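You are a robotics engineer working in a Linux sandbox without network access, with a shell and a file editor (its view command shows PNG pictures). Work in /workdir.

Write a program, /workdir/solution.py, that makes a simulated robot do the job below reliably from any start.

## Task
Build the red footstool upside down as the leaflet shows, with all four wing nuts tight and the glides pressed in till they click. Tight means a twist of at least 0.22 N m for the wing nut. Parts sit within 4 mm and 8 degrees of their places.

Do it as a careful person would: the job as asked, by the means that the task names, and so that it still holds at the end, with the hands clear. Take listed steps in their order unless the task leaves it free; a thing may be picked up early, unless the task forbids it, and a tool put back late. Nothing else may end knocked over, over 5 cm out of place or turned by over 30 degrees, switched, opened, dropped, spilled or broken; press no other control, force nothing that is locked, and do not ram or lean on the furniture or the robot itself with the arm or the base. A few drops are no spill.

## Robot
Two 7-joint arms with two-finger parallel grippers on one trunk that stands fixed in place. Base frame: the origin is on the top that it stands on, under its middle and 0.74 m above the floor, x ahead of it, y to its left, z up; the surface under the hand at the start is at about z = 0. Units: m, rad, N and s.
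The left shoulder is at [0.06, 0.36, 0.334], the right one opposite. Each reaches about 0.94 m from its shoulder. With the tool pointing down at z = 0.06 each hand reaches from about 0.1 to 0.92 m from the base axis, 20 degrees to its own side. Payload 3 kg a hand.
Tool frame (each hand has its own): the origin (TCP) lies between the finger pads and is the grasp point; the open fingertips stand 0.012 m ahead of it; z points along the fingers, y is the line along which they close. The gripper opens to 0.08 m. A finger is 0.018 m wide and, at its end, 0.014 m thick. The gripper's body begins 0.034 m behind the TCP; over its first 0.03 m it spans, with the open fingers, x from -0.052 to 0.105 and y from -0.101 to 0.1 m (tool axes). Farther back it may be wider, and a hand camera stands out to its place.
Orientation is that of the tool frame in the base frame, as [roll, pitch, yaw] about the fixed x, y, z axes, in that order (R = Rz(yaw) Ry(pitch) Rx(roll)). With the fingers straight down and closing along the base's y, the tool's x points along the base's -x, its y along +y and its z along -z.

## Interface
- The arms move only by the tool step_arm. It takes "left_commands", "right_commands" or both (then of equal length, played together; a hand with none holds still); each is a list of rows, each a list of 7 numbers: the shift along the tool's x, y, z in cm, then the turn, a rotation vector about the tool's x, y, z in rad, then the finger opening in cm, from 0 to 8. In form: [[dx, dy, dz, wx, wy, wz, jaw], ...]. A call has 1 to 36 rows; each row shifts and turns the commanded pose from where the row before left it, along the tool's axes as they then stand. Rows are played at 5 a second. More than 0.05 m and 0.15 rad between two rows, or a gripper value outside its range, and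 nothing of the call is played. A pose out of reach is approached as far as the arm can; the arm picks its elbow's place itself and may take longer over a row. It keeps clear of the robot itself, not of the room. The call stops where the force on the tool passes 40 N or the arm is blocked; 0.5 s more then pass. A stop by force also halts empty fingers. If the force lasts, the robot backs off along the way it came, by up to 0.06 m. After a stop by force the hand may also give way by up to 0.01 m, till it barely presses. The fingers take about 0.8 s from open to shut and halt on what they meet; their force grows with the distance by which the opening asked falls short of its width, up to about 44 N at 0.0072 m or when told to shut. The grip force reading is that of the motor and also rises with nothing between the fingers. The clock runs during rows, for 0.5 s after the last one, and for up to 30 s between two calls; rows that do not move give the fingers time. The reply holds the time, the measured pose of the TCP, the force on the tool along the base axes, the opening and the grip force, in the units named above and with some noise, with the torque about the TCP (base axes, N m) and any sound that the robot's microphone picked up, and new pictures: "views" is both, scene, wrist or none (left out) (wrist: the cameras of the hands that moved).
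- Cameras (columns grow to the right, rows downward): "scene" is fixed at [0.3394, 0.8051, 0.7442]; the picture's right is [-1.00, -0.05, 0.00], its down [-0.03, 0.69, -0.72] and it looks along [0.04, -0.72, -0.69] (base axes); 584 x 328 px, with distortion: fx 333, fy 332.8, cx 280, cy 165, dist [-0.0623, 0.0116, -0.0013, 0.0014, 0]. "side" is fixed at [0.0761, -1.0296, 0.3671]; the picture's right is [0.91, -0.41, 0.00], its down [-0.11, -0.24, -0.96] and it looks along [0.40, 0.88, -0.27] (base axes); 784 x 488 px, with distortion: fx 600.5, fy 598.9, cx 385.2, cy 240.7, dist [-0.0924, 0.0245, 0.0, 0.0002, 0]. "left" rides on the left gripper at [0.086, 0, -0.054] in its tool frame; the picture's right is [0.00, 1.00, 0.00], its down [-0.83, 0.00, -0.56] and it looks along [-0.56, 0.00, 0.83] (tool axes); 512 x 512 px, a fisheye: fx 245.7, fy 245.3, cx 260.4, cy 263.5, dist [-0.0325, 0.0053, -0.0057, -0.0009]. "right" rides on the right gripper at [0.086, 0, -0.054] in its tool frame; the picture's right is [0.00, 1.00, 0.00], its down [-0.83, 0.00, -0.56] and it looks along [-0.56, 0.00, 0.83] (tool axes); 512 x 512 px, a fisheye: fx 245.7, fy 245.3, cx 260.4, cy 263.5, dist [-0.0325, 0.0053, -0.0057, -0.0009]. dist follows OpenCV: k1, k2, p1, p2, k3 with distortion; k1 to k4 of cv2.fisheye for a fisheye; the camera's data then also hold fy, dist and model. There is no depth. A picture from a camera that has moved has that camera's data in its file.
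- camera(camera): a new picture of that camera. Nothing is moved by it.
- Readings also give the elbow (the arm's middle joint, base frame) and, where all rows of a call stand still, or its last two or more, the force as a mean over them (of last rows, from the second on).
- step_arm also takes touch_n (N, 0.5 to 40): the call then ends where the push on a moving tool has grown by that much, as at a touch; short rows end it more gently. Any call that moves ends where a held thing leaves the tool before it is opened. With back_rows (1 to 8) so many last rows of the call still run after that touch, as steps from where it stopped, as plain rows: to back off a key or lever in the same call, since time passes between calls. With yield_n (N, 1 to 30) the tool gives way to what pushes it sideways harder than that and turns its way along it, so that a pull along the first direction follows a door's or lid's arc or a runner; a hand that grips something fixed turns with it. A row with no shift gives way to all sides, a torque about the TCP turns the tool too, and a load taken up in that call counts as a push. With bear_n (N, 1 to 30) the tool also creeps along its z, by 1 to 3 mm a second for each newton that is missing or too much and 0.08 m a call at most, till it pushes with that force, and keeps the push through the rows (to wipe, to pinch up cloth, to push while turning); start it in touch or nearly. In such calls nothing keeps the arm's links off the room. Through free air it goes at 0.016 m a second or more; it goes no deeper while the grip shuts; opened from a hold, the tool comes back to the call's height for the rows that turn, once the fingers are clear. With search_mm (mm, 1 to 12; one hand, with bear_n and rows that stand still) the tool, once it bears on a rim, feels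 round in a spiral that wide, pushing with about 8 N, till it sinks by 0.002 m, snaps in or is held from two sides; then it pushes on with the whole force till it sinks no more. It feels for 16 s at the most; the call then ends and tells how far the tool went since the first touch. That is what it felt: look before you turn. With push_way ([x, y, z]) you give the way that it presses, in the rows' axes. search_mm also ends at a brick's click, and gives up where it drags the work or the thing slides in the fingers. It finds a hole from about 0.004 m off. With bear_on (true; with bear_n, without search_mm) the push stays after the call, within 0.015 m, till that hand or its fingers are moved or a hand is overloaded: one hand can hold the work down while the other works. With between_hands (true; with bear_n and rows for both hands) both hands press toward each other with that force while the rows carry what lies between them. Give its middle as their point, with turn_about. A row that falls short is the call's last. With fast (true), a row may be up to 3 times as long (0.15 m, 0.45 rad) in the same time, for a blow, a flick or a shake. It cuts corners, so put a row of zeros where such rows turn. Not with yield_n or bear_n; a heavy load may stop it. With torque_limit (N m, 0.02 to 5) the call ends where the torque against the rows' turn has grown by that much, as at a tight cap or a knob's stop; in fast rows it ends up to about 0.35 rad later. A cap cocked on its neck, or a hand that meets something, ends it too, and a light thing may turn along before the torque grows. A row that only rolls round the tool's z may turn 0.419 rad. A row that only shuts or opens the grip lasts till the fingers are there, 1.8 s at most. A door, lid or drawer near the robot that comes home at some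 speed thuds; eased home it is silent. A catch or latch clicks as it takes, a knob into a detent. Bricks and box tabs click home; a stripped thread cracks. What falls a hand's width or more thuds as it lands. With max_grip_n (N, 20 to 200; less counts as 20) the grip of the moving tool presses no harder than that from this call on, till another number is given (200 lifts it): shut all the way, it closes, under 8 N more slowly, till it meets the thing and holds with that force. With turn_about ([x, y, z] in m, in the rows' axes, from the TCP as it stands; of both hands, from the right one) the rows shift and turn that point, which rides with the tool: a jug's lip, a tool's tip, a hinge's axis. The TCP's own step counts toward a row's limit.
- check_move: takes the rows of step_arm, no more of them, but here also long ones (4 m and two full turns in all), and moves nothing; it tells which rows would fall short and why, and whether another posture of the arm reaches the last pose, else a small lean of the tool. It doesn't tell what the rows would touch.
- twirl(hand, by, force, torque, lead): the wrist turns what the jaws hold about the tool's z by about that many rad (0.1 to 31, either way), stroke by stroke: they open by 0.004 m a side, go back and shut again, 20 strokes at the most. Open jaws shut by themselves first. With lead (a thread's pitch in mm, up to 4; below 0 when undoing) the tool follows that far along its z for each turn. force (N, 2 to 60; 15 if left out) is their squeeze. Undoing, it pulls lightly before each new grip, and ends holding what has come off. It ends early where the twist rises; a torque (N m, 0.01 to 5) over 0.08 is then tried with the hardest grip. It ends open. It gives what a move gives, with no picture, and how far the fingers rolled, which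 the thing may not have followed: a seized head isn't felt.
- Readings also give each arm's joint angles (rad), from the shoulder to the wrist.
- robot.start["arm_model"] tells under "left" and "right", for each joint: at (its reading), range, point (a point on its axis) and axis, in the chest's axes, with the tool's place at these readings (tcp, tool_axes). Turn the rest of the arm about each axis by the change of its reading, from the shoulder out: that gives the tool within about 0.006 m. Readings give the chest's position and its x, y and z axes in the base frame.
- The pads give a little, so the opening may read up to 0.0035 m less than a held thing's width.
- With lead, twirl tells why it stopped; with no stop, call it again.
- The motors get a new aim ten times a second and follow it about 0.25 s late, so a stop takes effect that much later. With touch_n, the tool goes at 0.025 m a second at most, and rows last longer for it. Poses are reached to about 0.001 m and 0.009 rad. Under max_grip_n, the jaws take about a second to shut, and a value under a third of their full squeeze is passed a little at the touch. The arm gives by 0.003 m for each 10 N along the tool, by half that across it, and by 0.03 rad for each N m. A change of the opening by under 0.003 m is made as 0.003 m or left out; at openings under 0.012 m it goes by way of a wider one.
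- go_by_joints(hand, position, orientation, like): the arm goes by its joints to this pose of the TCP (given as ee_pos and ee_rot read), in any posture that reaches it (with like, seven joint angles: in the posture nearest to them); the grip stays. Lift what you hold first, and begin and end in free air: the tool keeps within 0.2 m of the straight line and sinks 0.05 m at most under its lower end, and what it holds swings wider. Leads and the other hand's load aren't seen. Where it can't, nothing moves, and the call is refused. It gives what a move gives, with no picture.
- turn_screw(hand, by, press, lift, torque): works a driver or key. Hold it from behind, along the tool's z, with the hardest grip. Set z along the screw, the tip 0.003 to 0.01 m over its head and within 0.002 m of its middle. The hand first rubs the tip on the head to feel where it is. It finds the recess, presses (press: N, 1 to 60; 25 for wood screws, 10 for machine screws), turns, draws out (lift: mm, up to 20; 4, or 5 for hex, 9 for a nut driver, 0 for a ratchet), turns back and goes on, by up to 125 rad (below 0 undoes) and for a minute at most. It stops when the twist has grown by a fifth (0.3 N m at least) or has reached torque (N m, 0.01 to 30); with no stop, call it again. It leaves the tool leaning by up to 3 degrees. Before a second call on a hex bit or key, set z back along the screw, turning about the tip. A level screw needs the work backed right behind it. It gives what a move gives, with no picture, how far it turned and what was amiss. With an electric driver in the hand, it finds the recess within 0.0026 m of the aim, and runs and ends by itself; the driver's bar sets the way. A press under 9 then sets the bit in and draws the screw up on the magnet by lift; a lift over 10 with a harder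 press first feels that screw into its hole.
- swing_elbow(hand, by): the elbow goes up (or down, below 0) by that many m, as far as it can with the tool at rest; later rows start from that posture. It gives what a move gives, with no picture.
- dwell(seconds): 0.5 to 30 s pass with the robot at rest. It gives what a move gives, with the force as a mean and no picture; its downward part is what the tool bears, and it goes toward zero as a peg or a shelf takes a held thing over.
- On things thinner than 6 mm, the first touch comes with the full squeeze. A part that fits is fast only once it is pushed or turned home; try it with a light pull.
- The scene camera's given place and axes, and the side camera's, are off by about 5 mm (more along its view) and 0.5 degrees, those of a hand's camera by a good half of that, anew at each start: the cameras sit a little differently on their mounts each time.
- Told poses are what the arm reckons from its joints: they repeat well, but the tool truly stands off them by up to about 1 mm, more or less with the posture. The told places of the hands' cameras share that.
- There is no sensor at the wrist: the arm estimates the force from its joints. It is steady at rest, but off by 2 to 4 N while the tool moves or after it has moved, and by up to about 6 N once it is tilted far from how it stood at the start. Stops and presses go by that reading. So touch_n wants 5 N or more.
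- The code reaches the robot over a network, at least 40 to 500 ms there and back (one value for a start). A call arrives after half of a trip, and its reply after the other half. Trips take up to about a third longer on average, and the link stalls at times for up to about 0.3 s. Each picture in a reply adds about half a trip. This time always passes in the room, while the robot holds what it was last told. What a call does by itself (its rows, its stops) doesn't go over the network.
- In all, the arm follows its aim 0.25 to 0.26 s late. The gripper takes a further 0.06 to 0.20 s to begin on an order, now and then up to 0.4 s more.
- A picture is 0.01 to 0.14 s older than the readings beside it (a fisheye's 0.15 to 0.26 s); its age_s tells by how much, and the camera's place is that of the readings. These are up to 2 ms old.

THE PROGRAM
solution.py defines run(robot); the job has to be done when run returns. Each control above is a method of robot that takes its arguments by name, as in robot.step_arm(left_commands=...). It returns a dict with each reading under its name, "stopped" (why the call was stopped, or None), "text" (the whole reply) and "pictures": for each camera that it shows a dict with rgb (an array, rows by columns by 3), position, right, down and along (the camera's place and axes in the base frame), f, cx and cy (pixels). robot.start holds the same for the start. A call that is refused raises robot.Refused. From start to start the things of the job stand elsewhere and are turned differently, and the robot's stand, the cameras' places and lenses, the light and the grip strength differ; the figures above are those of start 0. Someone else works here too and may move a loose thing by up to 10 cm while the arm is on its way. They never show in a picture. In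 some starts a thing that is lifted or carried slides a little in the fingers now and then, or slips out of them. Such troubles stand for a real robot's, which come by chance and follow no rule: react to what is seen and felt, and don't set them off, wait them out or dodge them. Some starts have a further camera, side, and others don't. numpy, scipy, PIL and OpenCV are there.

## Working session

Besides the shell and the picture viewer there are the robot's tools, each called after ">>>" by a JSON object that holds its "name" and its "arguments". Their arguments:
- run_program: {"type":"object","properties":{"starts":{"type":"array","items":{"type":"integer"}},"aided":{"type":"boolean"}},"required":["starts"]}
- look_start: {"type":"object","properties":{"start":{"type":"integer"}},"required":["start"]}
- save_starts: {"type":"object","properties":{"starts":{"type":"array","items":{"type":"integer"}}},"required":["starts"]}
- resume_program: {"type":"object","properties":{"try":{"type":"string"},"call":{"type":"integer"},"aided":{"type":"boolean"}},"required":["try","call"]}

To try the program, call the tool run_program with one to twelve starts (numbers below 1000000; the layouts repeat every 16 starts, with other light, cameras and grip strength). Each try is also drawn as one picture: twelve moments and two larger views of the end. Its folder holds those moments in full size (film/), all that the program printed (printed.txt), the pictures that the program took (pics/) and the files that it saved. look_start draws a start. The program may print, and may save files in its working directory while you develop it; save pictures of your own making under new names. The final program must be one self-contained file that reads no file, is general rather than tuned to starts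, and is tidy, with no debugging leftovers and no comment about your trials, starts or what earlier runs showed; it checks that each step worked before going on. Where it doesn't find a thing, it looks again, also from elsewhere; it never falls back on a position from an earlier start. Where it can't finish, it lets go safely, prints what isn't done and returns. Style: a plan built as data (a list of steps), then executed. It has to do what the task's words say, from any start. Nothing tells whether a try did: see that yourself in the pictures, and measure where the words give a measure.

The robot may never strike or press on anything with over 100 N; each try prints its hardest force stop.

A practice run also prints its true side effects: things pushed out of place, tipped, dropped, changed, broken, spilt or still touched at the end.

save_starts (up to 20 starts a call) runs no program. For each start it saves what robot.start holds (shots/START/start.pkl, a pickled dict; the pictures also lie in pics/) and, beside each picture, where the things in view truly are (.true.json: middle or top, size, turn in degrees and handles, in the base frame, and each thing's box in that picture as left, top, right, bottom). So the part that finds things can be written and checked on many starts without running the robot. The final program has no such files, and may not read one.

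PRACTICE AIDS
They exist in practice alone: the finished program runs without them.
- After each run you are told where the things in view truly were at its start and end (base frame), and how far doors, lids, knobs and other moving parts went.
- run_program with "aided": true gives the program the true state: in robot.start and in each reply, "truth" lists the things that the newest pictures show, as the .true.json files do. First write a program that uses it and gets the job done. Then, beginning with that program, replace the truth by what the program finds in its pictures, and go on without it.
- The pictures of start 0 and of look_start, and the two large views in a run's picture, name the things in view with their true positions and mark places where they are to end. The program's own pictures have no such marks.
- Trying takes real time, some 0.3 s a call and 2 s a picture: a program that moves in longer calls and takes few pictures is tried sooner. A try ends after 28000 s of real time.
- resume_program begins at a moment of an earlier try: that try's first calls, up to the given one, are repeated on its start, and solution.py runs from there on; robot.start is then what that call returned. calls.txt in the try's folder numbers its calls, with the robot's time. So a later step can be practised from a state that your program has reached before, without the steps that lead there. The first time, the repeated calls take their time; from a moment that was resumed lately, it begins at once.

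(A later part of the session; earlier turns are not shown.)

```bash
cd /workdir; cat src/00_head.py src/30_room.py src/60_plan.py
```

```text
"""Builds the red footstool upside down, as its leaflet shows."""
import contextlib
import copy
import itertools
import re
from dataclasses import dataclass, field
from typing import NamedTuple

import cv2
import numpy as np
from scipy import ndimage
from scipy.spatial import cKDTree
from scipy.spatial.transform import Rotation

cv2.setNumThreads(1)
X, Y, Z = np.eye(3)
MM, DEG = 0.001, np.pi / 180
HANDS = ('left', 'right')


# ---------------------------------------------------------------- poses (4 x 4 matrices)

def pose(place=(0, 0, 0), turn=(0, 0, 0)):
    """The pose with this place and this rotation vector."""
    T = np.eye(4)
    T[:3, :3] = cv2.Rodrigues(np.array(turn, float))[0]
    T[:3, 3] = place
    return T


def turned(axis, angle):
    return pose(turn=axis * angle)


def raised(T, height):
    return pose(Z * height) @ T


def inv(T):
    out = np.zeros_like(T)
    out[..., :3, :3] = np.swapaxes(T[..., :3, :3], -1, -2)
    out[..., :3, 3] = -np.einsum('...ji,...j->...i', T[..., :3, :3], T[..., :3, 3])
    out[..., 3, 3] = 1
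    return out


def apply(T, points):
    return np.asarray(points) @ np.swapaxes(T[..., :3, :3], -1, -2) + (T[:3, 3] if T.ndim == 2 else T[..., None, :3, 3])


def rotvec(R):
    return Rotation.from_matrix(R[..., :3, :3]).as_rotvec()


def norm(v):
    return np.sqrt(np.einsum('...i,...i', v, v))


def unit(v):
    return v / np.maximum(norm(v), 1e-12)[..., None]


def gap(A, B):
    """Distance and angle between two poses."""
    return norm(A[:3, 3] - B[:3, 3]), norm(rotvec(inv(A) @ B))


def between(A, B, share):
    """The pose at this share of the straight way from A to B."""
    T = A @ pose(turn=rotvec(inv(A) @ B) * share)
    T[:3, 3] = A[:3, 3] + share * (B[:3, 3] - A[:3, 3])
    return T


def yaw_of(T):
    return np.arctan2(T[1, 0], T[0, 0])


def wrap(angle, period=2 * np.pi):
    return (angle + period / 2) % period - period / 2


def hand_down(place, yaw=0.0, pitch=0.0):
    """A tool pose with the fingers down; pitch lifts the camera, and at yaw 0 the camera is on the robot's side."""
    return pose(place, Z * yaw) @ turned(Y, np.pi) @ turned(Y, pitch)


# ---------------------------------------------------------------- clearances and paths

BASE_BALLS = np.array([(-0.08, 0, 0.03, 0.09), *((0, 0, z, 0.075) for z in (0.03, 0.07, 0.11, 0.15)), (0, 0, 0.21, 0.06)])
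HAND_BALLS = np.array([(0, -0.07, -0.07, 0.05), (0, 0, -0.07, 0.055), (0, 0.07, -0.07, 0.05), (0.085, 0, -0.065, 0.03),
                       (0, -0.04, -0.01, 0.028), (0, 0.04, -0.01, 0.028)])
FAR = 0.04                              # clearances are told up to here
HAND_MARGIN, LINK_MARGIN = 0.027, 0.02  # the robot keeps that far from itself
WALL, BACK_WALL = 0.86, -0.36


class Skyline:
    """A map of how high things stand, made a little too lean, for a quick first test of many tool poses."""
    CORNER, CELL, SIZE = np.array([-0.4, -1.2]), 0.004, np.array([340, 600])
    BASE = Solids([rod(204, (148, 150)), rod(170, (328, 330))]).surface(CELL)[0]  # an arm's, with the robot's margin
    MARKS = Solids(hand_solids(0).pieces[:6]).surface(0.024)[0]                   # points on the hand, without its fingers

    def __init__(self, bodies, arms):
        points = [apply(b.T, b.shape.cloud) for b in bodies] + [self.BASE + arm.chain.shoulder * (1, 1, 0) for arm in arms]
        points, self.full = np.concatenate(points), np.zeros(self.SIZE)
        points = points[points[:, 2] < 0.6]
        np.maximum.at(self.full, self.cells(points), points[:, 2])
        self.heights = ndimage.grey_erosion(ndimage.grey_closing(self.full, 3), 3)

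    def cells(self, points):
        return tuple(np.moveaxis(((points[..., :2] - self.CORNER) / self.CELL).astype(int).clip(0, self.SIZE - 1), -1, 0))

    def distances(self, height):
        """A map of the distance from things that are higher than this."""
        return ndimage.distance_transform_edt(self.full < height) * self.CELL

    def clears(self, tools, fingers):
        """Which tool poses, each with the points of its fingers, stand above all things."""
        points = np.concatenate([apply(tools, self.MARKS), fingers], 1)
        return (points[..., 2] > self.heights[self.cells(points)] - 0.001).all(1)


class Room:
    """What one arm has to keep clear of, while the other stands still."""

    def __init__(self, arm, other, bodies):
        self.chain, self.barred, self.trail = arm.chain, arm.barred, arm.trail
        clouds = [apply(b.T, b.shape.cloud) for b in bodies]
        self.bodies, self.clouds = bodies, clouds
        self.lows, self.highs = np.array([c.min(0) for c in clouds]), np.array([c.max(0) for c in clouds])
        self.tree = cKDTree(np.concatenate(clouds), balanced_tree=False)
        frames = other.chain.frames(other.q)
        bases = [BASE_BALLS[:, :3] + a.chain.shoulder * (1, 1, 0) for a in (arm, other)]
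        self.balls = np.concatenate(bases + [other.chain.balls(frames), apply(frames[7], HAND_BALLS[:, :3])])
        self.radii = np.concatenate([BASE_BALLS[:, 3], BASE_BALLS[:, 3], BALL_RADIUS, HAND_BALLS[:, 3]])

    def around_tool(self, T, solids, but=(), table=0.0):
        """The clearance of solids that ride on the tool from all things but some, and from the table, eased by table."""
        corners = apply(T, solids.corners)
        low, high = corners.min(0), corners.max(0)
        least = min(FAR, low[2] + table, WALL - high[0], low[0] - BACK_WALL)
        near = np.flatnonzero(((self.lows < high + FAR) & (self.highs > low - FAR)).all(1))
        near = [self.clouds[k] for k in near if self.bodies[k] not in but]
        return min(least, solids.nearest(apply(inv(T), np.concatenate(near)))) if near else least

    def around_arm(self, postures, hand, load=None):
        """The clearance of the links from things, and of the links, the hand and its load from the robot itself."""
        frames = self.chain.frames(postures)
        balls, tools = self.chain.balls(frames), inv(frames[:, 7])
        moving, near_end, far_end = BALL_LINK > 1, BALL_LINK < 2, BALL_LINK > 3
        things = self.tree.query(balls[:, moving], distance_upper_bound=0.07 + FAR)[0]
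        x, _, z = np.moveaxis(balls[:, moving], -1, 0)
        things = np.min([things, z, WALL - x, x - BACK_WALL], 0) - BALL_RADIUS[moving]
        fixed = np.concatenate([np.broadcast_to(self.balls, (len(balls),) + self.balls.shape), balls[:, near_end]], 1)
        radii = np.concatenate([self.radii, BALL_RADIUS[near_end]])
        far = norm(balls[:, far_end, None] - fixed[:, None]) - BALL_RADIUS[far_end, None] - radii
        elbow = norm(balls[:, moving & ~far_end, None] - self.balls) - BALL_RADIUS[moving & ~far_end, None] - self.radii
        least = np.minimum(things.min(1), np.minimum(far.min((1, 2)), elbow.min((1, 2))) - LINK_MARGIN).clip(max=FAR)
        local = apply(tools, fixed)
        rows, columns = np.nonzero(norm(local) < 0.32)
        for solids, margin in [(hand, HAND_MARGIN)] + [(load, 0.0)] * bool(load):
            np.minimum.at(least, rows, solids.distance(local[rows, columns]) - radii[columns] - margin)
        return least

    def shaft(self, T, high, solids, but=()):
        """What the tightness of the tool's way straight down by high to T costs; at T itself it may all but touch."""
        least = FAR * (self.around_tool(T, solids, but, 0.008) > 0.0003)
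        for height in np.linspace(0.006, high, int(high / 0.02) + 2):
            if least > 0.002:
                least = min(least, self.around_tool(raised(T, height), solids, but, 0.008))
        return 1.5 * max(0, 1 - least / 0.012) ** 2 if least > 0.002 else np.inf

    def posture(self, T, high, hand, near):
        """The cost of the best posture from which the tool goes straight down by high to T, and that posture."""
        postures = self.chain.postures(T, 48)
        postures = postures[self.chain.slack(postures) > 0.06]
        if not len(postures):
            return np.inf, None
        costs = 0.6 * (1 - self.chain.slack(postures) / 0.5).clip(0) ** 2 + 0.1 * np.abs(postures[:, 2]) + 0.03 * norm(postures - near)
        costs += ramp(postures[:, 3], 2.7, 2.85) * ramp(np.abs(postures[:, 2]), 1.0, 1.5)  # folded and rolled over
        costs += sum(2 * np.exp(-(norm(postures - q) / 0.8) ** 2) for q in self.barred)
        order = np.argsort(costs)
        order = np.concatenate([order[:12:2], order[12::max(1, len(order) // 10)]])
        way, miss = self.chain.follow(postures[order], [raised(T, h) for h in np.linspace(0, high, 5)])
        good = (miss < 0.001) & (self.chain.slack(way).min(1) > 0.05) & (np.abs(np.diff(way, axis=1)).max((1, 2)) < 0.2 + high)
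        if not good.any():
            return np.inf, None
        way, costs = way[good], costs[order][good]
        room = self.around_arm(way[:, ::2].reshape(-1, 7), hand).reshape(-1, 3).min(1)
        costs += 1.5 * (1 - room / 0.03).clip(0) ** 2 + 0.6 * (1 - self.chain.slack(way).min(1) / 0.3).clip(0) ** 2
        costs[room < 0.002] = np.inf
        return costs.min(), way[costs.argmin(), -1]


class Passage:
    """The search for a way by the joints from one posture to another; its margins grow from what the ends allow."""
    MARGINS, GROWTH = np.array([0.015, 0.03]), np.array([0.06, 0.12])  # of the arm and of the tool

    def __init__(self, room, start, goal, hand, load, rng):
        self.room, self.chain, self.hand, self.load, self.rng = room, room.chain, hand, load, rng
        self.ends, self.solids = np.array([start, goal]), hand + load if load else hand
        self.barred = [q for q in room.barred if norm(self.ends - q).min() > 0.3]
        tools = self.chain.frames(self.ends)[:, 7]
        self.corners = apply(tools, self.solids.corners)
        self.margins = np.column_stack([room.around_arm(self.ends, hand, load), [room.around_tool(T, self.solids) for T in tools]])

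    def free_share(self, a, b):
        """The share of the way from posture a to b that is free."""
        frames = self.chain.frames(np.linspace(a, b, 9))
        marks = np.concatenate([apply(frames[:, 7], self.solids.corners), frames[:, :7, :3, 3]], 1)
        shares = np.linspace(0, 1, int(norm(np.diff(marks, axis=0)).sum(0).max() / 0.015) + 3)
        for first in range(1, len(shares), 16):
            postures = a + shares[first:first + 16, None] * (b - a)
            tools = self.chain.frames(postures)[:, 7]
            moved = norm(apply(tools, self.solids.corners)[:, None] - self.corners).max(-1)
            needs = np.minimum((self.margins - 0.002 + moved[..., None] * self.GROWTH).min(1), self.MARGINS)
            arm_room = self.room.around_arm(postures, self.hand, self.load)
            for k, (q, T, need) in enumerate(zip(postures, tools, needs)):
                if arm_room[k] < need[0] or self.room.around_tool(T, self.solids) < need[1] \
                        or any(norm(q - barred) < 0.25 for barred in self.barred):
                    return shares[first + k - 1]
        return 1.0

    def aims(self, trees):
        """Postures to head for: above the two ends and in the open, back the way the arm came, and then at random."""
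        out = []
        for q, other in (self.ends, self.ends[::-1]):
            T = self.chain.frames(q)[7]
            out_front = (self.chain.shoulder * (1, 0.5, 0) + 0.45 * X - T[:3, 3]) * (1, 1, 0)
            for height, share in itertools.product((0.08, 0.17, 0.28), (0, 0.5)):
                way = [pose((Z * height + out_front * share) * s) @ T for s in np.linspace(0.2, 1, 5)]
                out.append(self.chain.follow(q, way)[0][-1])
            out += [np.append(aim[:6], other[6]) for aim in out[-4:]]
        yield from sorted(out + [(a + b) / 2 for a, b in zip(out[:6], out[10:16])], key=lambda q: norm(self.ends - q).sum())
        yield from self.room.trail[:-9:-1]
        for _ in range(300):
            small = min(trees, key=len)
            yield small[self.rng.integers(len(small))][-1] + self.rng.normal(size=7) * 0.25
            yield self.ends[0] + self.rng.uniform(-0.3, 1.3) * (self.ends[1] - self.ends[0]) + self.rng.normal(size=7) * 0.7

    def grow(self, tree, aim):
        """Extends a tree, a list of paths from its root, towards a posture; gives the new path and whether it got there."""
        path = min(tree, key=lambda p: norm(p[-1] - aim))
        share = self.free_share(path[-1], aim)
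        step = (aim - path[-1]) * (1 if share == 1 else 0.8 * share)
        if share == 1 or norm(step) > 0.05:
            tree += [path + [path[-1] + step * s] for s in (0.5, 1)]
            return tree[-1], share == 1
        return None, False

    def shortened(self, path):
        """The path without needless corners, the other way round."""
        path = [a + s * (b - a) for a, b in zip(path, path[1:]) for s in (0, 1 / 3, 2 / 3)] + path[-1:]
        kept = [len(path) - 1]
        while kept[-1]:
            kept.append(next((k for k in range(kept[-1] - 1) if self.free_share(path[kept[-1]], path[k]) == 1), kept[-1] - 1))
        return [path[k] for k in kept]

    def in_stages(self, a, b):
        """The postures after a that lead to b in moves whose arcs are flat enough for the robot."""
        places = self.chain.frames(np.linspace(a, b, 15))[:, 7, :3, 3]
        if norm(places - np.linspace(places[0], places[-1], 15)).max() < 0.16 and places[:, 2].min() > places[[0, -1], 2].min() - 0.035:
            return [b]
        return self.in_stages(a, (a + b) / 2) + self.in_stages((a + b) / 2, b)

    def search(self):
        """The postures to go through, or None."""
        trees = [[[q]] for q in self.ends]
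        if self.free_share(*self.ends) == 1:
            return self.in_stages(*self.ends)
        for aim, side in ((aim, side) for aim in self.aims(trees) for side in (0, 1)):
            one = self.grow(trees[side], aim.clip(self.chain.low + 0.06, self.chain.high - 0.06))[0]
            other, joined = self.grow(trees[1 - side], one[-1]) if one else (None, False)
            if joined:
                path = self.shortened(self.shortened((one + other[-2::-1])[::1 - 2 * side]))
                return [q for a, b in zip(path, path[1:]) for q in self.in_stages(a, b)]
        return None


# ---------------------------------------------------------------- grasps, and the choice of a way to move a part

class Grasp(NamedTuple):
    T: np.ndarray   # the tool's pose in the part's frame
    width: float
    cost: float = 0.0


SIGHT = unit(np.array([0.086, 0, -0.054]))  # from the grasp point to the camera
TIPS = np.array([(-9, 0, 12), (9, 0, 12), (-9, 0, -8), (9, 0, -8)]) * MM


def grasps(rest, width, points, depths=(0,), yaws=(0, 180), steepest=70, floors=(1, 3), cost=0.0):
    """Grasps at points (x, z in mm) of a part that rests in this pose, raised to keep the fingertips over a floor."""
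    out = []
    for (x, z), depth, yaw, pitch in itertools.product(points, depths, yaws, range(-steepest, steepest + 1, 10)):
        T = hand_down(apply(rest, (x * MM, 0, z * MM)), yaw * DEG, pitch * DEG) @ at(z=-depth)
        lifts = list(dict.fromkeys(max(0, floor - apply(T, TIPS)[:, 2].min() / MM) for floor in floors))
        out += [Grasp(inv(rest) @ raised(T, lift * MM), width * MM, cost + depth / 30 + abs(lift - lifts[0]) / 10) for lift in lifts]
    return out


def along(z, *xs):
    return [(x, z) for x in sorted({s * x for x in xs for s in (-1, 1)})]


def rail_grasps(rail, xs, end):
    upright, *flat, inverted = RESTS[rail]
    return grasps(upright, RAIL, along(41, *xs), (0, 5, 10), cost=0.3) + grasps(upright, RAIL, along(30, *xs[:2])) \
        + grasps(inverted, RAIL, along(8, 0, 35)) \
        + [g for rest in flat for g in grasps(rest, RAIL_TOP, along(RAIL_TOP / 2, xs[0], end))]


def cleat_grasps(cleat, end):
    upright, *on_edge = RESTS[cleat]
    return grasps(upright, CLEAT, along(6, 0, 12, 20, 26, 32, end)) \
        + [g for rest in on_edge for g in grasps(rest, CLEAT_TOP, along(6, 0, end), (6,))]


def askew(*angles):
    return [half + s * a for a in angles for s in (-1, 1) for half in (0, 180)]


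LYING = [resting(LEG, Y, 94.6) @ turned(Z, a * DEG) for a in (0, 90, 180, 270)]
GRASPS = {
    LEG: grasps(UPRIGHT, BEAD, [(0, 152)], (0, 4), ROUND, 90) + grasps(UPRIGHT, BEAD, [(0, 169)], (0, 5), ROUND, 90, cost=0.5)
    + grasps(UPRIGHT, 27, [(0, 100)], (0, 4), ROUND, 90, cost=0.1)
    + [g for rest in LYING for g in grasps(rest, BLOCK, [(0, 45)], (6, 18), steepest=50, cost=0.5)],
    LONG_RAIL: rail_grasps(LONG_RAIL, (0, 15, 22, 28, 35), 70),
    NOTCHED_RAIL: rail_grasps(NOTCHED_RAIL, (30, 40), 40) + [  # and those with which the camera passes over a leg
        Grasp(turned(Z, half) @ hand_down((-x * MM, 0, z * MM), 0, pitch * DEG), RAIL * MM, (z - 47) / 5) for half in (0, np.pi)
        for x, z, pitch in ((45, 47, 20), (45, 49, 20), (43, 49, 17), (41, 51, 15), (41, 53, 15), (36, 54, 10))],
    LONG_CLEAT: cleat_grasps(LONG_CLEAT, 95),
    SHORT_CLEAT: cleat_grasps(SHORT_CLEAT, 65),
    NUT: grasps(UPRIGHT, 13.5, [(0, 7)]) + grasps(UPRIGHT, 13.5, [(0, 7)], yaws=askew(10, 20), cost=0.4)
    + [g for yaw, width in ((35, 17), (50, 27), (70, 34)) for g in grasps(UPRIGHT, width, [(0, 7)], yaws=askew(yaw), cost=1.5)]
    + [g for rest in RESTS[NUT] for g in grasps(rest, WINGS, [(0, 15)], yaws=(90, 270), cost=0.8)],
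    GLIDE: grasps(UPRIGHT, CAP, [(0, 16)], (0, 4), steepest=90, floors=(12, 9))
    + grasps(RESTS[GLIDE][-1], CAP, [(0, 16)]) + grasps(RESTS[GLIDE][-1], STEM, [(0, 5)], floors=(11,), cost=0.3),
}
GRASPS[GLIDE] = [g._replace(cost=g.cost + 0.8 * (g.T[2, :3] @ SIGHT) ** 8) for g in GRASPS[GLIDE]]  # it is ill seen end on
HOVER = 0.065  # a part is looked at from this far above its grasp
REGRASP = 2.5  # what it costs to set a part down on the way


@dataclass(eq=False)
class Site:
    """A pose where a part is taken or left, the height from which the hand comes, and how far the part falls by itself."""
    T: np.ndarray
    high: float = HOVER
    drop: float = 0.0
    cost: float = 0.0
    body: Body = None
    seat: object = None


class Stop(NamedTuple):
    """A site, and the posture above it from which a hand with a certain grasp comes down by high."""
    site: Site
    posture: np.ndarray
    high: float


class Move(NamedTuple):
    cost: float
    arm: Arm
    grasp: Grasp
    start: Stop
    goal: Stop


class Access:
    """What it costs each hand to come to each of some sites with each grasp: guessed at first, worked out on demand."""

    def __init__(self, planner, sites, spare):
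        self.planner, self.sites, self.spare, self.stops = planner, sites, spare, {}
        self.cost = np.stack([planner.guess(raised(site.T, site.drop), site.body is not None) + site.cost for site in sites], -1)
        self.open = np.ones(self.cost.shape, np.float32)

    def work_out(self, a, g, s):
        planner, site, grasp = self.planner, self.sites[s], self.planner.grasps[g]
        arm, part = planner.arms[a], apply(raised(site.T, site.drop), planner.shape.cloud)
        T, opening = raised(site.T, site.drop) @ grasp.T, grasp.width + self.spare
        high = site.high - site.drop + max(0, part[:, 2].max() - T[2, 3] - 0.01)
        hand, but = hand_solids(opening), [site.body] if site.body else planner.bodies
        key = T[:3].round(4).tobytes(), round(high, 3), opening, site.body
        if key not in planner.shafts:
            heights = np.arange(0.017 * (grasp is planner.present), high, 0.017)
            clear = all(hand.nearest(apply(inv(raised(T, h)), part)) > 0.001 for h in heights)
            planner.shafts[key] = planner.rooms[arm].shaft(T, high, hand_solids(opening, grasp.width), but) if clear else np.inf
        if planner.shafts[key] == np.inf:
            self.cost[:, g, s] = np.inf
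            return 1
        if (arm, key) not in planner.postures:
            planner.postures[arm, key] = planner.rooms[arm].posture(T, high, hand, arm.q)
        cost, posture = planner.postures[arm, key]
        self.cost[a, g, s] += cost + planner.shafts[key]
        self.open[a, g, s], self.stops[a, g, s] = 0, Stop(site, posture, high)
        return 5


class Planner:
    """Finds the hands and grasps that bring one of some like parts to a goal, if need be by setting it down in between."""

    def __init__(self, rooms, active, bodies, mishaps):
        self.rooms, self.arms, self.active, self.bodies, self.mishaps = rooms, list(rooms), active, bodies, mishaps
        self.shape, self.shafts, self.postures = bodies[0].shape, {}, {}
        self.skyline = Skyline([b for b in rooms[active].bodies if b not in bodies], self.arms)
        self.present = Grasp(inv(active.in_hand), active.width + 0.001)
        self.grasps = GRASPS[self.shape] + [self.present] * bool(active.held)
        self.tools, widths, self.costs = map(np.array, zip(*self.grasps))
        corners = {width: hand_solids(width + SPARE).corners for width in set(widths)}
        self.corners = np.float32(apply(self.tools, np.array([corners[width] for width in widths])))
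        self.levers = self.shape.cloud.mean(0) - self.tools[:, :3, 3]
        self.first = Access(self, [Site(T, cost=0.3 * (1 - b.score), body=b) for b in bodies for T in twins(b)], SPARE)
        self.first.cost += [[[0.3 * (arm is not active)]] for arm in self.arms]
        if active.held:
            held = self.arms.index(active), len(self.grasps) - 1, 0
            self.first.cost[:] = np.inf
            self.first.cost[held], self.first.open[held], self.first.stops[held] = 0, 0, None

    def guess(self, T, among_things):
        """What each grasp of a part in this pose is likely to cost each hand."""
        tools = T @ self.tools
        tilt = np.arccos(-tools[:, 2, 2].clip(-1, 1))
        cost = 0.6 * tilt + 0.4 * tilt ** 2 + 0.15 * (tools[:, 2, 0] < -0.4) + 3 * np.abs(tools[:, 2, 1]) + 8 * norm(self.levers @ T[:2, :3].T)
        for mishap in self.mishaps:
            cost += np.exp(-(norm(tools[:, :3, 3] - mishap[:3, 3]) / 0.015) ** 2 - ((tools - mishap)[:, :3, :3] ** 2).sum((1, 2)) / 0.3)
        fine = (tilt < 1.7) & (np.abs(tools[:, 2, 1]) < 0.6)
        fine[fine] = (self.corners[fine] @ np.float32(T[2, :3])).min(1) + T[2, 3] > 0.0003
        if among_things:
            fine[fine] = self.skyline.clears(tools[fine], apply(T, self.corners[fine, -48:]))
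        spans = np.array([norm(tools[:, :2, 3] - 0.2 * tools[:, :2, 2] - arm.chain.shoulder[:2]) for arm in self.arms])
        return np.float32(np.where(fine & (spans < 0.84), cost + np.abs(spans - 0.5) + 12 * (0.34 - spans).clip(0), np.inf))

    def ease(self):
        """What it costs at the least to take one of the parts."""
        for _ in range(400):
            costs = self.first.cost + self.costs[:, None] + 0.35 * self.first.open
            index = np.unravel_index(costs.argmin(), costs.shape)
            if costs[index] == np.inf or not self.first.open[index]:
                return costs[index]
            self.first.work_out(*index)
        return np.inf

    def cheapest(self, moves, doubt):
        """The cheapest chain of moves as far as is known, with doubt added for each end that is only guessed."""
        reach, trail = 0.0, []
        for take, leave in moves:
            taken = take.cost + doubt * take.open + reach
            left = ((taken.min(2) + np.float32(self.costs))[..., None] + leave.cost + doubt * leave.open).reshape(-1, len(leave.sites))
            reach = left.min(0)
            trail.append((take, leave, taken, left))
        s, ends = reach.argmin(), []
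        for take, leave, taken, left in trail[::-1]:
            a, g = np.unravel_index(left[:, s].argmin(), taken.shape[:2])
            ends = [(take, (a, g, taken[a, g].argmin())), (leave, (a, g, s))] + ends
            s = ends[0][1][2]
        return reach.min() + REGRASP * (len(moves) - 1), ends

    def route(self, moves, limit=np.inf):
        """The first move of a good chain, given as pairs of accesses for taking and leaving, or None."""
        effort = 0
        while effort < 4000:
            cost, ends = self.cheapest(moves, 0.35 + effort / 400)
            guessed = [(access, index) for access, index in ends[-1:] + ends[:-1] if access.open[index]]
            if cost - len(guessed) * effort / 400 >= limit:
                return None
            if not guessed:
                (take, start), (leave, goal) = ends[:2]
                return Move(cost, self.arms[start[0]], self.grasps[start[1]], take.stops[start], leave.stops[goal])
            effort += guessed[0][0].work_out(*guessed[0][1])
        return None

    def best(self, goals, spots):
        """The first move towards one of the goals; spots gives the sites where the part may be set down."""
        last = Access(self, goals, LET_GO)
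        move = self.route([(self.first, last)])
        sites = spots() if not move or move.cost > 2 * REGRASP + 1 else []
        if sites:
            down, up = Access(self, sites, LET_GO), Access(self, [Site(site.T) for site in sites], SPARE)
            move = self.route([(self.first, down), (up, last)], move.cost if move else np.inf) or move \
                or self.route([(self.first, down), (up, down), (up, last)])
        return move
```

```bash
cd /workdir; cat src/70_shop.py src/50_arm.py src/75_seats.py src/90_plan.py
```

```text
# ---------------------------------------------------------------- the workplace: what is known of it, and looking at it

STAND = Shape('stand', None, [rod(108, (0, 64), at(-3)), rod(80, (64, 90), at(-3)), box((-105, 73), 56, (88, 112)),
                              box(56, 56, (0, 900), at(-3, 0, 105) @ turned(Y, -0.25))], step=0.008)
HEAD = Shape('head', None, [box((-400, -20), 260, (760, 1250))], step=0.02)
UNSEEN = Shape('unseen', None, [box((-100, 860), 1700, (230, 232)), box((600, 860), 1100, (300, 302))], step=0.02)
NEXT_TABLE = Shape('next table', None, [box((-50, 800), 340, (60, 62)), box((540, 800), 270, (0, 280))], step=0.015)
SURVEY = [((0.60, 0.36, 0.36), 30, 25), ((0.45, 0.10, 0.34), -80, 20), ((0.22, 0.05, 0.36), -80, 34),
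          ((0.44, 0.12, 0.34), 80, 10), ((0.35, 0.54, 0.34), 80, 30)]  # the left hand's place, yaw and pitch
LOOKOUTS = [np.array([x, y, 0]) for x in (0.14, 0.36, 0.56) for y in (-0.55, -0.28, 0, 0.28, 0.55)]
PARKED = np.array([1.05, -0.8, 0, 0.9, 0, 1.6, -0.5])
PARTS = [LEG, LONG_RAIL, LONG_CLEAT, SHORT_CLEAT, NOTCHED_RAIL, NUT, GLIDE]
SEEN = 0.5  # the score from which a thing counts as found


class Workplace:
    """The two arms and the things on the table."""

    def __init__(self, robot):
        self.arms, self.rng = [Arm(robot, hand) for hand in HANDS], np.random.default_rng(0)
        self.active, self.bodies, self.built = self.arms[0], [], {}
        self.fixed = [Body(shape, np.eye(4)) for shape in (STAND, HEAD, UNSEEN)]
        self.ends = -0.72, 0.72
        self.hints = []   # bodies that may be where the missing things are
        self.lost = {}    # where a thing of each shape was last missed
        self.visits = []  # the places that have been searched since

    @property
    def top(self):
        return next(b for b in self.bodies if b.shape is TOP)

    @property
    def things(self):
        return self.bodies + self.fixed[:1]

    def loose(self, shape):
        return [b for b in self.bodies if b.shape is shape and b not in self.built.values()]

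    def lacks(self, shape):
        return sum(b.shape is shape for b in self.bodies) < STOCK[shape]

    def lose(self, body):
        self.bodies.remove(body)
        self.hints.append(Body(body.shape, body.T, 1.0))
        self.lost[body.shape], self.visits = body.middle, []

    def other(self, arm):
        return self.arms[1 - self.arms.index(arm)]

    def room(self, arm, bodies=None):
        """What the arm has to keep clear of while the other one is parked."""
        other = copy.copy(self.other(arm))
        other.q = PARKED
        return Room(arm, other, [b for b in bodies or self.bodies if b is not arm.held] + self.fixed)

    def follow_path(self, arm, q):
        for _ in range(6):
            room = Room(arm, self.other(arm), [b for b in self.bodies if b is not arm.held] + self.fixed)
            path = Passage(room, arm.q, q, arm.gripper, arm.load, self.rng).search() if np.abs(arm.q - q).max() > 0.01 else []
            if path is None:
                break
            if all(arm.swing(station, room) for station in path) or np.less(gap(arm.T, arm.chain.frames(q)[7]), (0.003, 0.03)).all():
                return
        arm.barred.append(q)
        raise Trouble(f'the {arm.hand} arm finds no free path')

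    def travel(self, arm, q):
        """Brings the arm to a posture, once the other one is parked."""
        if np.abs(self.other(arm).q - PARKED).max() > 0.3:
            self.follow_path(self.other(arm), PARKED)
        self.active = arm
        self.follow_path(arm, q)

    def look(self, arm):
        reply = arm.play([arm.aim] * 2, views='wrist')
        balls = [np.column_stack([a.chain.balls(a.chain.frames(a.q)), BALL_RADIUS])[:-3 if a is arm else None] for a in self.arms]
        balls += [BASE_BALLS + (*a.chain.shoulder[:2], 0, 0) for a in self.arms]
        balls.append(np.column_stack([apply(self.other(arm).T, HAND_BALLS[:, :3]), HAND_BALLS[:, 3]]))
        if arm.hand not in reply['pictures']:
            raise Trouble(f'the {arm.hand} camera gave no picture')
        return View(reply['pictures'][arm.hand], arm.lens, arm.T, arm.width, np.concatenate(balls))

    def look_from(self, arm, q):
        self.travel(arm, q)
        return self.look(arm)

    def look_around(self, place, high=0.24):
        """Up to three views of a place from different sides, by the hand that suits it best."""
        choices = []
        for arm in [self.active] if self.active.held else self.arms:
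            room, solids, stops = self.room(arm), arm.solids, []
            for yaw, (lean, rise) in itertools.product(ROUND, ((0.4, 0), (0.6, 0.08))):
                T = hand_down((*place[:2], high + rise), yaw * DEG) @ pose((lean * (high + rise + 0.054) - 0.086, 0, 0))
                cost, q = room.posture(T, 0, arm.gripper, arm.q) if room.around_tool(T, solids) > 0.02 else (np.inf, None)
                stops += [(cost + 4 * rise + 0.25 * np.abs(q - arm.q).max(), apply(T, (0.086, 0, 0)), q)] if cost < 3 else []
            chosen = [min(stops, key=lambda stop: stop[0])] if stops else []
            while chosen and len(chosen) < 3:
                chosen.append(min(stops, key=lambda s: s[0] - 20 * min(0.6 * high, *(norm(s[1] - c[1]) for c in chosen))))
            if chosen:
                spread = min(norm(a[1] - b[1]) for a, b in itertools.combinations(chosen, 2))
                choices.append((sum(c[0] for c in chosen) - 30 * min(spread, 0.6 * high) + (arm is not self.active), arm, chosen))
        if not choices:
            raise Trouble('no hand reaches a place to look from')
        _, arm, chosen = min(choices, key=lambda choice: choice[0])
        order = min(itertools.permutations(q for _, _, q in chosen), key=lambda qs: np.abs(np.diff([arm.q, *qs], axis=0)).max(1).sum())
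        return [self.look_from(arm, q) for q in order]

    def search(self, shapes, views, low=(-1, -1, 0), high=(1, 1, 0.22), least=SEEN):
        """Searches the views for the missing things of these shapes, within a box on the table."""
        region = np.maximum(low, (-0.1, self.ends[0], 0)), np.minimum(high, (WALL, self.ends[1], 1))
        self.hints += discover(shapes, views, self.bodies, self.fixed[:1], region, self.rng, least)
        self.hints = [hint for hint in self.hints if self.lacks(hint.shape)]

    def refit(self, body, views, *leeways):
        """Fits a known body anew, with a later leeway only where that matches clearly better; gives the fitted copy."""
        others = [b for b in self.things if b is not body]
        trials = [fit(Body(body.shape, body.T), views, others, free) for free in leeways]
        return tumbled(max(enumerate(trials), key=lambda trial: trial[1].score - 0.08 * trial[0])[1], views, others)

    def shift_top(self, T):
        for body in self.built.values():
            body.T = T @ inv(self.top.T) @ body.T
        self.top.T = T

    def see_top(self, views):
        """Fits the top anew, and moves what is built on it along; tells whether it was seen."""
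        self.shift_top(pose((*self.top.T[:2, 3], 0), Z * yaw_of(self.top.T)))
        stool = [self.top, *self.built.values()]
        others = [b for b in self.things if b not in stool]
        rough = fit(Body(Assembly(stool), self.top.T), views, others, leeway((6, 6, 0.7), (0.2, 0.2, 2)))
        stayed, moved = (fit(Body(TOP, T), views, others + stool[1:], leeway((1, 1, 0.5), (0.2, 0.2, 0.3)), coarse=False)
                         for T in (self.top.T, rough.T))
        shifted = stayed.score < 0.7 and np.greater(gap(rough.T, self.top.T), (0.003, 0.02)).any()
        seen = moved if shifted or moved.score > stayed.score + 0.08 else stayed
        if max(seen.score, rough.score) > 0.4:
            self.shift_top(seen.T)
        return max(seen.score, rough.score) > 0.4

    def find_top(self, views):
        """Looks for the top anywhere on the table."""
        found = []
        discover([TOP], views, found, self.fixed[:1], ((0, -0.6, 0.05), (0.8, 0.6, 0.085)), self.rng, 0.2)
        if not found:
            raise Trouble('the top is not to be seen')
        return found[0]

    def review(self, place, high=0.24):
        """Looks around a place, checks the things that should be there, and searches it for those that are missing."""
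        self.visits.append(place * (1, 1, 0))
        views = self.look_around(place, high)
        if norm(place[:2] - self.top.T[:2, 3]) < 0.25 and not self.see_top(views) and not self.active.held:
            T = self.find_top(views).T
            self.shift_top(T @ turned(Z, np.pi * (T[:3, 0] @ self.top.T[:3, 0] < 0)))
            self.see_top(views)
        for body in [b for shape in PARTS + [PLATE, BAR] for b in self.loose(shape) if b is not self.active.held]:
            others = [b for b in self.things if b is not body]
            if norm(body.middle[:2] - place[:2]) < 0.2 and sum(v.shows(body.middle[None], others)[0] for v in views) > 1:
                seen = self.refit(body, views, ON_TABLE if on_table(body) else ANYHOW)
                body.T = seen.T
                if seen.score < SEEN - 0.1:
                    self.lose(body)
        self.hints = [hint for hint in self.hints if norm(hint.middle[:2] - place[:2]) > 0.06]
        self.search([PLATE, BAR] + PARTS, views, (*(place[:2] - 0.3), 0), (*(place[:2] + 0.3), 0.26))
        return views

    def find(self, shape, effort):
        """Looks for what is lacking of a shape at so many places at the most, the likeliest first."""
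        last = self.lost.get(shape, self.top.middle)
        for k in range(effort):
            hint = max((h for h in self.hints if h.shape is shape and h.score > 0.3), key=lambda h: h.score, default=None)
            if not self.lacks(shape):
                return
            if hint and k % 3 < 2:
                self.hints.remove(hint)
                self.review(hint.middle, 0.24 if k == 0 else 0.16)
            else:
                self.review(min(LOOKOUTS, key=lambda place: norm(place - last) + sum(norm(place - v) < 0.1 for v in self.visits)))

    def survey(self):
        """Finds the things on the table, and how the cameras sit on the hands."""
        views = []
        for arm in self.arms:
            arm.ceiling = 0.36
            arm.rise()
        for arm, side in zip(self.arms, (1, -1)):
            for (x, y, z), yaw, pitch in SURVEY:
                T = hand_down((x, y * side, z), yaw * side * DEG, pitch * DEG)
                views.append(self.look_from(arm, self.room(arm).posture(T, 0, arm.gripper, arm.q)[1]))
            balance(views[-len(SURVEY):])
        self.ends = table_ends(views)
        self.bodies = [self.find_top(views)]
        calibrate(self.bodies, views, self.things, (6, 5, 4, 3, 2.5, 2, 1.5))
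        self.search([LEAFLET], views, (0.4, -1, 0), least=0.3)
        self.search([PLATE, LEG, LONG_RAIL, BAR, LONG_CLEAT, SHORT_CLEAT, NOTCHED_RAIL], views)
        calibrate([b for b in self.bodies if on_table(b) and b.shape is not LEAFLET], views, self.things, (2.5, 2, 1.5, 1.3))
        self.search([NUT, GLIDE], views)
        self.fixed[2:] = [Body(NEXT_TABLE, pose((0, y + 0.22 * np.sign(y), 0))) for y in self.ends]
        return views


# ---------------------------------------------------------------- moving an arm

SPARE, LET_GO = 0.016, 0.008  # how much wider than a part the fingers are when they take it and when they leave it


class Trouble(Exception):
    """Something did not go as planned; the message tells what."""


class NoRoom(Trouble):
    """What was asked for is not possible as things stand; nothing has been moved."""


class Arm:
    """One arm: its readings, what it holds, and its basic moves."""

    def __init__(self, robot, hand):
        self.robot, self.hand, self.chain, self.lens = robot, hand, Chain(robot.start, hand), Lens()
        self.opening, self.held, self.in_hand = 0.08, None, np.eye(4)
        self.barred = []     # postures that it could not get to
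        self.trail = []      # postures that it has gone through
        self.clicks = 0      # how many it has heard
        self.note(robot.start)
        self.aim = self.T    # the commanded pose
        self.ceiling = 0.0   # the height from which the tool last came straight down

    def note(self, reply):
        self.q, self.T = np.array(reply[self.hand + '_joint angles']), pose(reply[self.hand + '_ee_pos'])
        self.T[:3, :3] = Rotation.from_euler('xyz', reply[self.hand + '_ee_rot']).as_matrix()
        self.width, self.force = reply[self.hand + '_gripper_width'], np.array(reply[self.hand + '_contact_force'])
        self.clicks += bool(re.search('heard.*(snap|click)', reply.get('text', '')))
        if self.held:
            self.held.T = self.T @ self.in_hand
        return reply

    @property
    def gripper(self):
        return hand_solids(max(self.width, self.opening))

    @property
    def load(self):
        return self.held and self.held.shape.solids.moved(self.in_hand)

    @property
    def solids(self):
        return self.gripper + self.load if self.held else self.gripper

    @property
    def empty(self):
        return self.width < 0.0015

    def check_hold(self):
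        if self.held and self.empty:
            raise Trouble(f'the {self.held.shape.name} slipped out of the fingers')

    def play(self, poses, **options):
        """Takes the tool through these poses, a row or more for each; the last reply tells what stopped it."""
        poses = [between(A, B, share) for A, B in zip([self.aim] + poses, poses)
                 for share in np.linspace(0, 1, int(max(np.divide(gap(A, B), (0.045, 0.14)))) + 2)[1:]]
        for k in range(0, len(poses), 36):
            line = [self.aim] + poses[k:k + 36]
            rows = [[*(step[:3, 3] * 100).tolist(), *rotvec(step).tolist(), self.opening * 100]
                    for step in inv(np.array(line[:-1])) @ line[1:]]
            wanted = {'views': options.get('views', 'none') if k + 36 >= len(poses) else 'none'}
            reply = self.note(self.robot.step_arm(**{self.hand + '_commands': rows, **options, **wanted}))
            self.aim = line[-1]
            if reply['stopped']:
                self.aim = min((between(A, B, s) for A, B in zip(line, line[1:]) for s in np.linspace(0, 1, 11)),
                               key=lambda T: np.dot(gap(T, self.T), (1, 0.05)))
                break
        if np.greater(gap(self.aim, self.T), (0.003, 0.03)).any():
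            self.aim = self.T
        self.check_hold()
        return reply

    def move(self, goal, speed=0.1, **options):
        """Takes the tool straight to the goal, easing in and out unless it feels its way."""
        far, angle = gap(self.aim, goal)
        count = int(np.ceil(max(far / speed * 5, angle / 0.085, 1)))
        shares = np.arange(1, count + 1) / count
        shares = shares if 'touch_n' in options else (shares + shares ** 2 * (3 - 2 * shares)) / 2
        return self.play([between(self.aim, goal, s) for s in shares], **options)

    def reach(self, goal, speed=0.1, **options):
        """A move through free air, which has to arrive."""
        reply = self.move(goal, speed, **options)
        if not reply['stopped'] and np.greater(gap(self.T, goal), (0.0012, 0.01)).any():
            self.aim = self.T
            reply = self.move(goal, speed, **options)
        if reply['stopped'] or np.greater(gap(self.T, goal), (0.004, 0.03)).any():
            raise Trouble(f"the {self.hand} hand {'met something' if reply['stopped'] else 'fell short'}")

    def feel(self, goal):
        """A move close to things, which has to arrive without a touch."""
        self.reach(goal, 0.025, touch_n=10)

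    def rise(self):
        if self.ceiling > self.aim[2, 3] + 0.002:
            self.reach(raised(self.aim, self.ceiling - self.aim[2, 3]), 0.08)

    def fingers(self, opening, force=200):
        if opening != self.opening:
            self.opening = min(float(opening), 0.08)
            self.play([self.aim], max_grip_n=force)

    def let_go(self):
        self.held = None
        self.fingers(self.width + LET_GO + 0.001)

    def swing(self, q, room):
        """Goes by the joints to a posture, or by rows where the robot won't; tells whether the arm is in that posture."""
        way = np.linspace(self.q, q, int(np.abs(q - self.q).max() / 0.05) + 2)
        *poses, T = self.chain.frames(way[1:])[:, 7]
        self.trail.append(self.q)
        try:
            reply = self.note(self.robot.go_by_joints(hand=self.hand, position=T[:3, 3].tolist(), like=q.tolist(),
                                                      orientation=Rotation.from_matrix(T[:3, :3]).as_euler('xyz').tolist()))
        except self.robot.Refused:
            followed, miss = self.chain.follow(self.q, poses + [T])
            if miss > 0.001 or self.chain.slack(followed).min() < 0.03 or room.around_arm(followed, self.gripper, self.load).min() < -0.002:
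                self.barred.append(way[len(way) // 2])
                return False
            reply = self.play(poses + [T])
        arrived = not reply['stopped'] and gap(self.T, T)[0] < 0.01
        self.aim, self.ceiling = T if arrived else self.T, self.T[2, 3]
        self.check_hold()
        if not arrived:
            self.barred.append(q)
            raise Trouble(f'the {self.hand} arm was stopped on its way')
        return self.chain.apart(self.q, q) < 0.03


# ---------------------------------------------------------------- where the parts go

@dataclass(eq=False)
class Seat:
    """A place in the stool: the part that it takes, and its pose on the top or on the part in the base seat."""
    shape: Shape
    T: np.ndarray
    high: float            # the part is lowered from this far above it,
    stages: tuple          # meets the stool at these heights,
    drops: tuple = (0.0,)  # and is let go at one of these
    turns: tuple = (0, 180)
    base: object = None


def seat_pose(x, y, z, yaw=0):
    return at(x, y, z) @ turned(Z, yaw * DEG)


LEG_FOOT, RAIL_FOOT, CLEAT_FOOT, CLEAT_RISE, CAUGHT = 55.0, 68.0, 104.0, 12.0, 4.0
ANY_TURN = tuple(range(0, 360, 12))
LEG_SEATS = [Seat(LEG, seat_pose(i * SOCKET_X, j * SOCKET_Y, LEG_FOOT, yaw), 0.04, (0.013,), turns=(0,))
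             for i, j, yaw in ((-1, -1, 0), (1, -1, 90), (1, 1, 180), (-1, 1, 270))]
LONG_RAIL_SEATS = [Seat(LONG_RAIL, seat_pose(0, s * SOCKET_Y, RAIL_FOOT), 0.18, (0.0495, 0.0395), (0.0, 0.025)) for s in (-1, 1)]
NOTCHED_RAIL_SEATS = [Seat(NOTCHED_RAIL, seat_pose(s * SOCKET_X, 0, RAIL_FOOT, 90), 0.18, (0.0495, 0.0395), (0.025, 0.032)) for s in (-1, 1)]
LONG_CLEAT_SEATS = [Seat(LONG_CLEAT, seat_pose(0, 0, CLEAT_FOOT), 0.14, (0.022, 0.0116))]
SHORT_CLEAT_SEATS = [Seat(SHORT_CLEAT, seat_pose(0, 0, CLEAT_FOOT + CLEAT_RISE, 90), 0.13, (0.022,))]
NUT_SEATS = [Seat(NUT, seat_pose(x, y, z - CAUGHT), 0.125, (CAUGHT * MM,), turns=ANY_TURN) for x, y, z in STUDS]
GLIDE_SEATS = [Seat(GLIDE, at(z=LEG_TOP - STEM_TOP), 0.035, (STEM_TOP * MM,), (0.004,), ANY_TURN, leg) for leg in LEG_SEATS]


# ---------------------------------------------------------------- the plan

class Step(NamedTuple):
    """Its action does the work at one of the targets that are left, checks it, and gives that target."""
    words: str
    action: object
    targets: list


PLAN = [
    Step('find the top and the parts', Fitter.lay_out, [TOP]),
    Step('move parts that would get shut in', Fitter.make_room, [TOP]),
    Step('set the legs into the sockets, slots inward', Fitter.set_in, LEG_SEATS),
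    Step('slide the long rails into the slots', Fitter.set_in, LONG_RAIL_SEATS),
    Step('slide the notched rails into the slots, notch up', Fitter.set_in, NOTCHED_RAIL_SEATS),
    Step('lay the long cleat over its studs', Fitter.set_in, LONG_CLEAT_SEATS),
    Step('lay the short cleat over its studs', Fitter.set_in, SHORT_CLEAT_SEATS),
    Step('start the wing nuts on the studs', Fitter.set_in, NUT_SEATS),
    Step('tighten the wing nuts', Fitter.tighten, NUT_SEATS),
    Step('set the glides into the legs', Fitter.set_in, GLIDE_SEATS),
    Step('press the glides till they click', Fitter.press, GLIDE_SEATS),
]
LAST_STEP = Step('take the hands clear', Fitter.stand_back, [PARKED])
PATIENCE = 8  # how much trouble one step may meet


def carry_out(shop, step):
    """Does a step, with a new start after each trouble; tells whether it is done."""
    left = list(step.targets)
    for _ in range(len(left) + PATIENCE):
        try:
            if shop.upset:
                shop.recover()
            done = step.action(shop, left)
            left = [target for target in left if target is not done]
        except Trouble as trouble:
            print(f'{step.words}: {trouble}')
            shop.upset = True
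        if not left:
            return True
    return False


def run(robot):
    shop = Fitter(robot)
    undone = list(itertools.dropwhile(lambda step: carry_out(shop, step), PLAN))
    if not carry_out(shop, LAST_STEP):
        undone.append(LAST_STEP)
    print('Not done: ' + '; '.join(step.words for step in undone) if undone else 'The footstool is built.')
```

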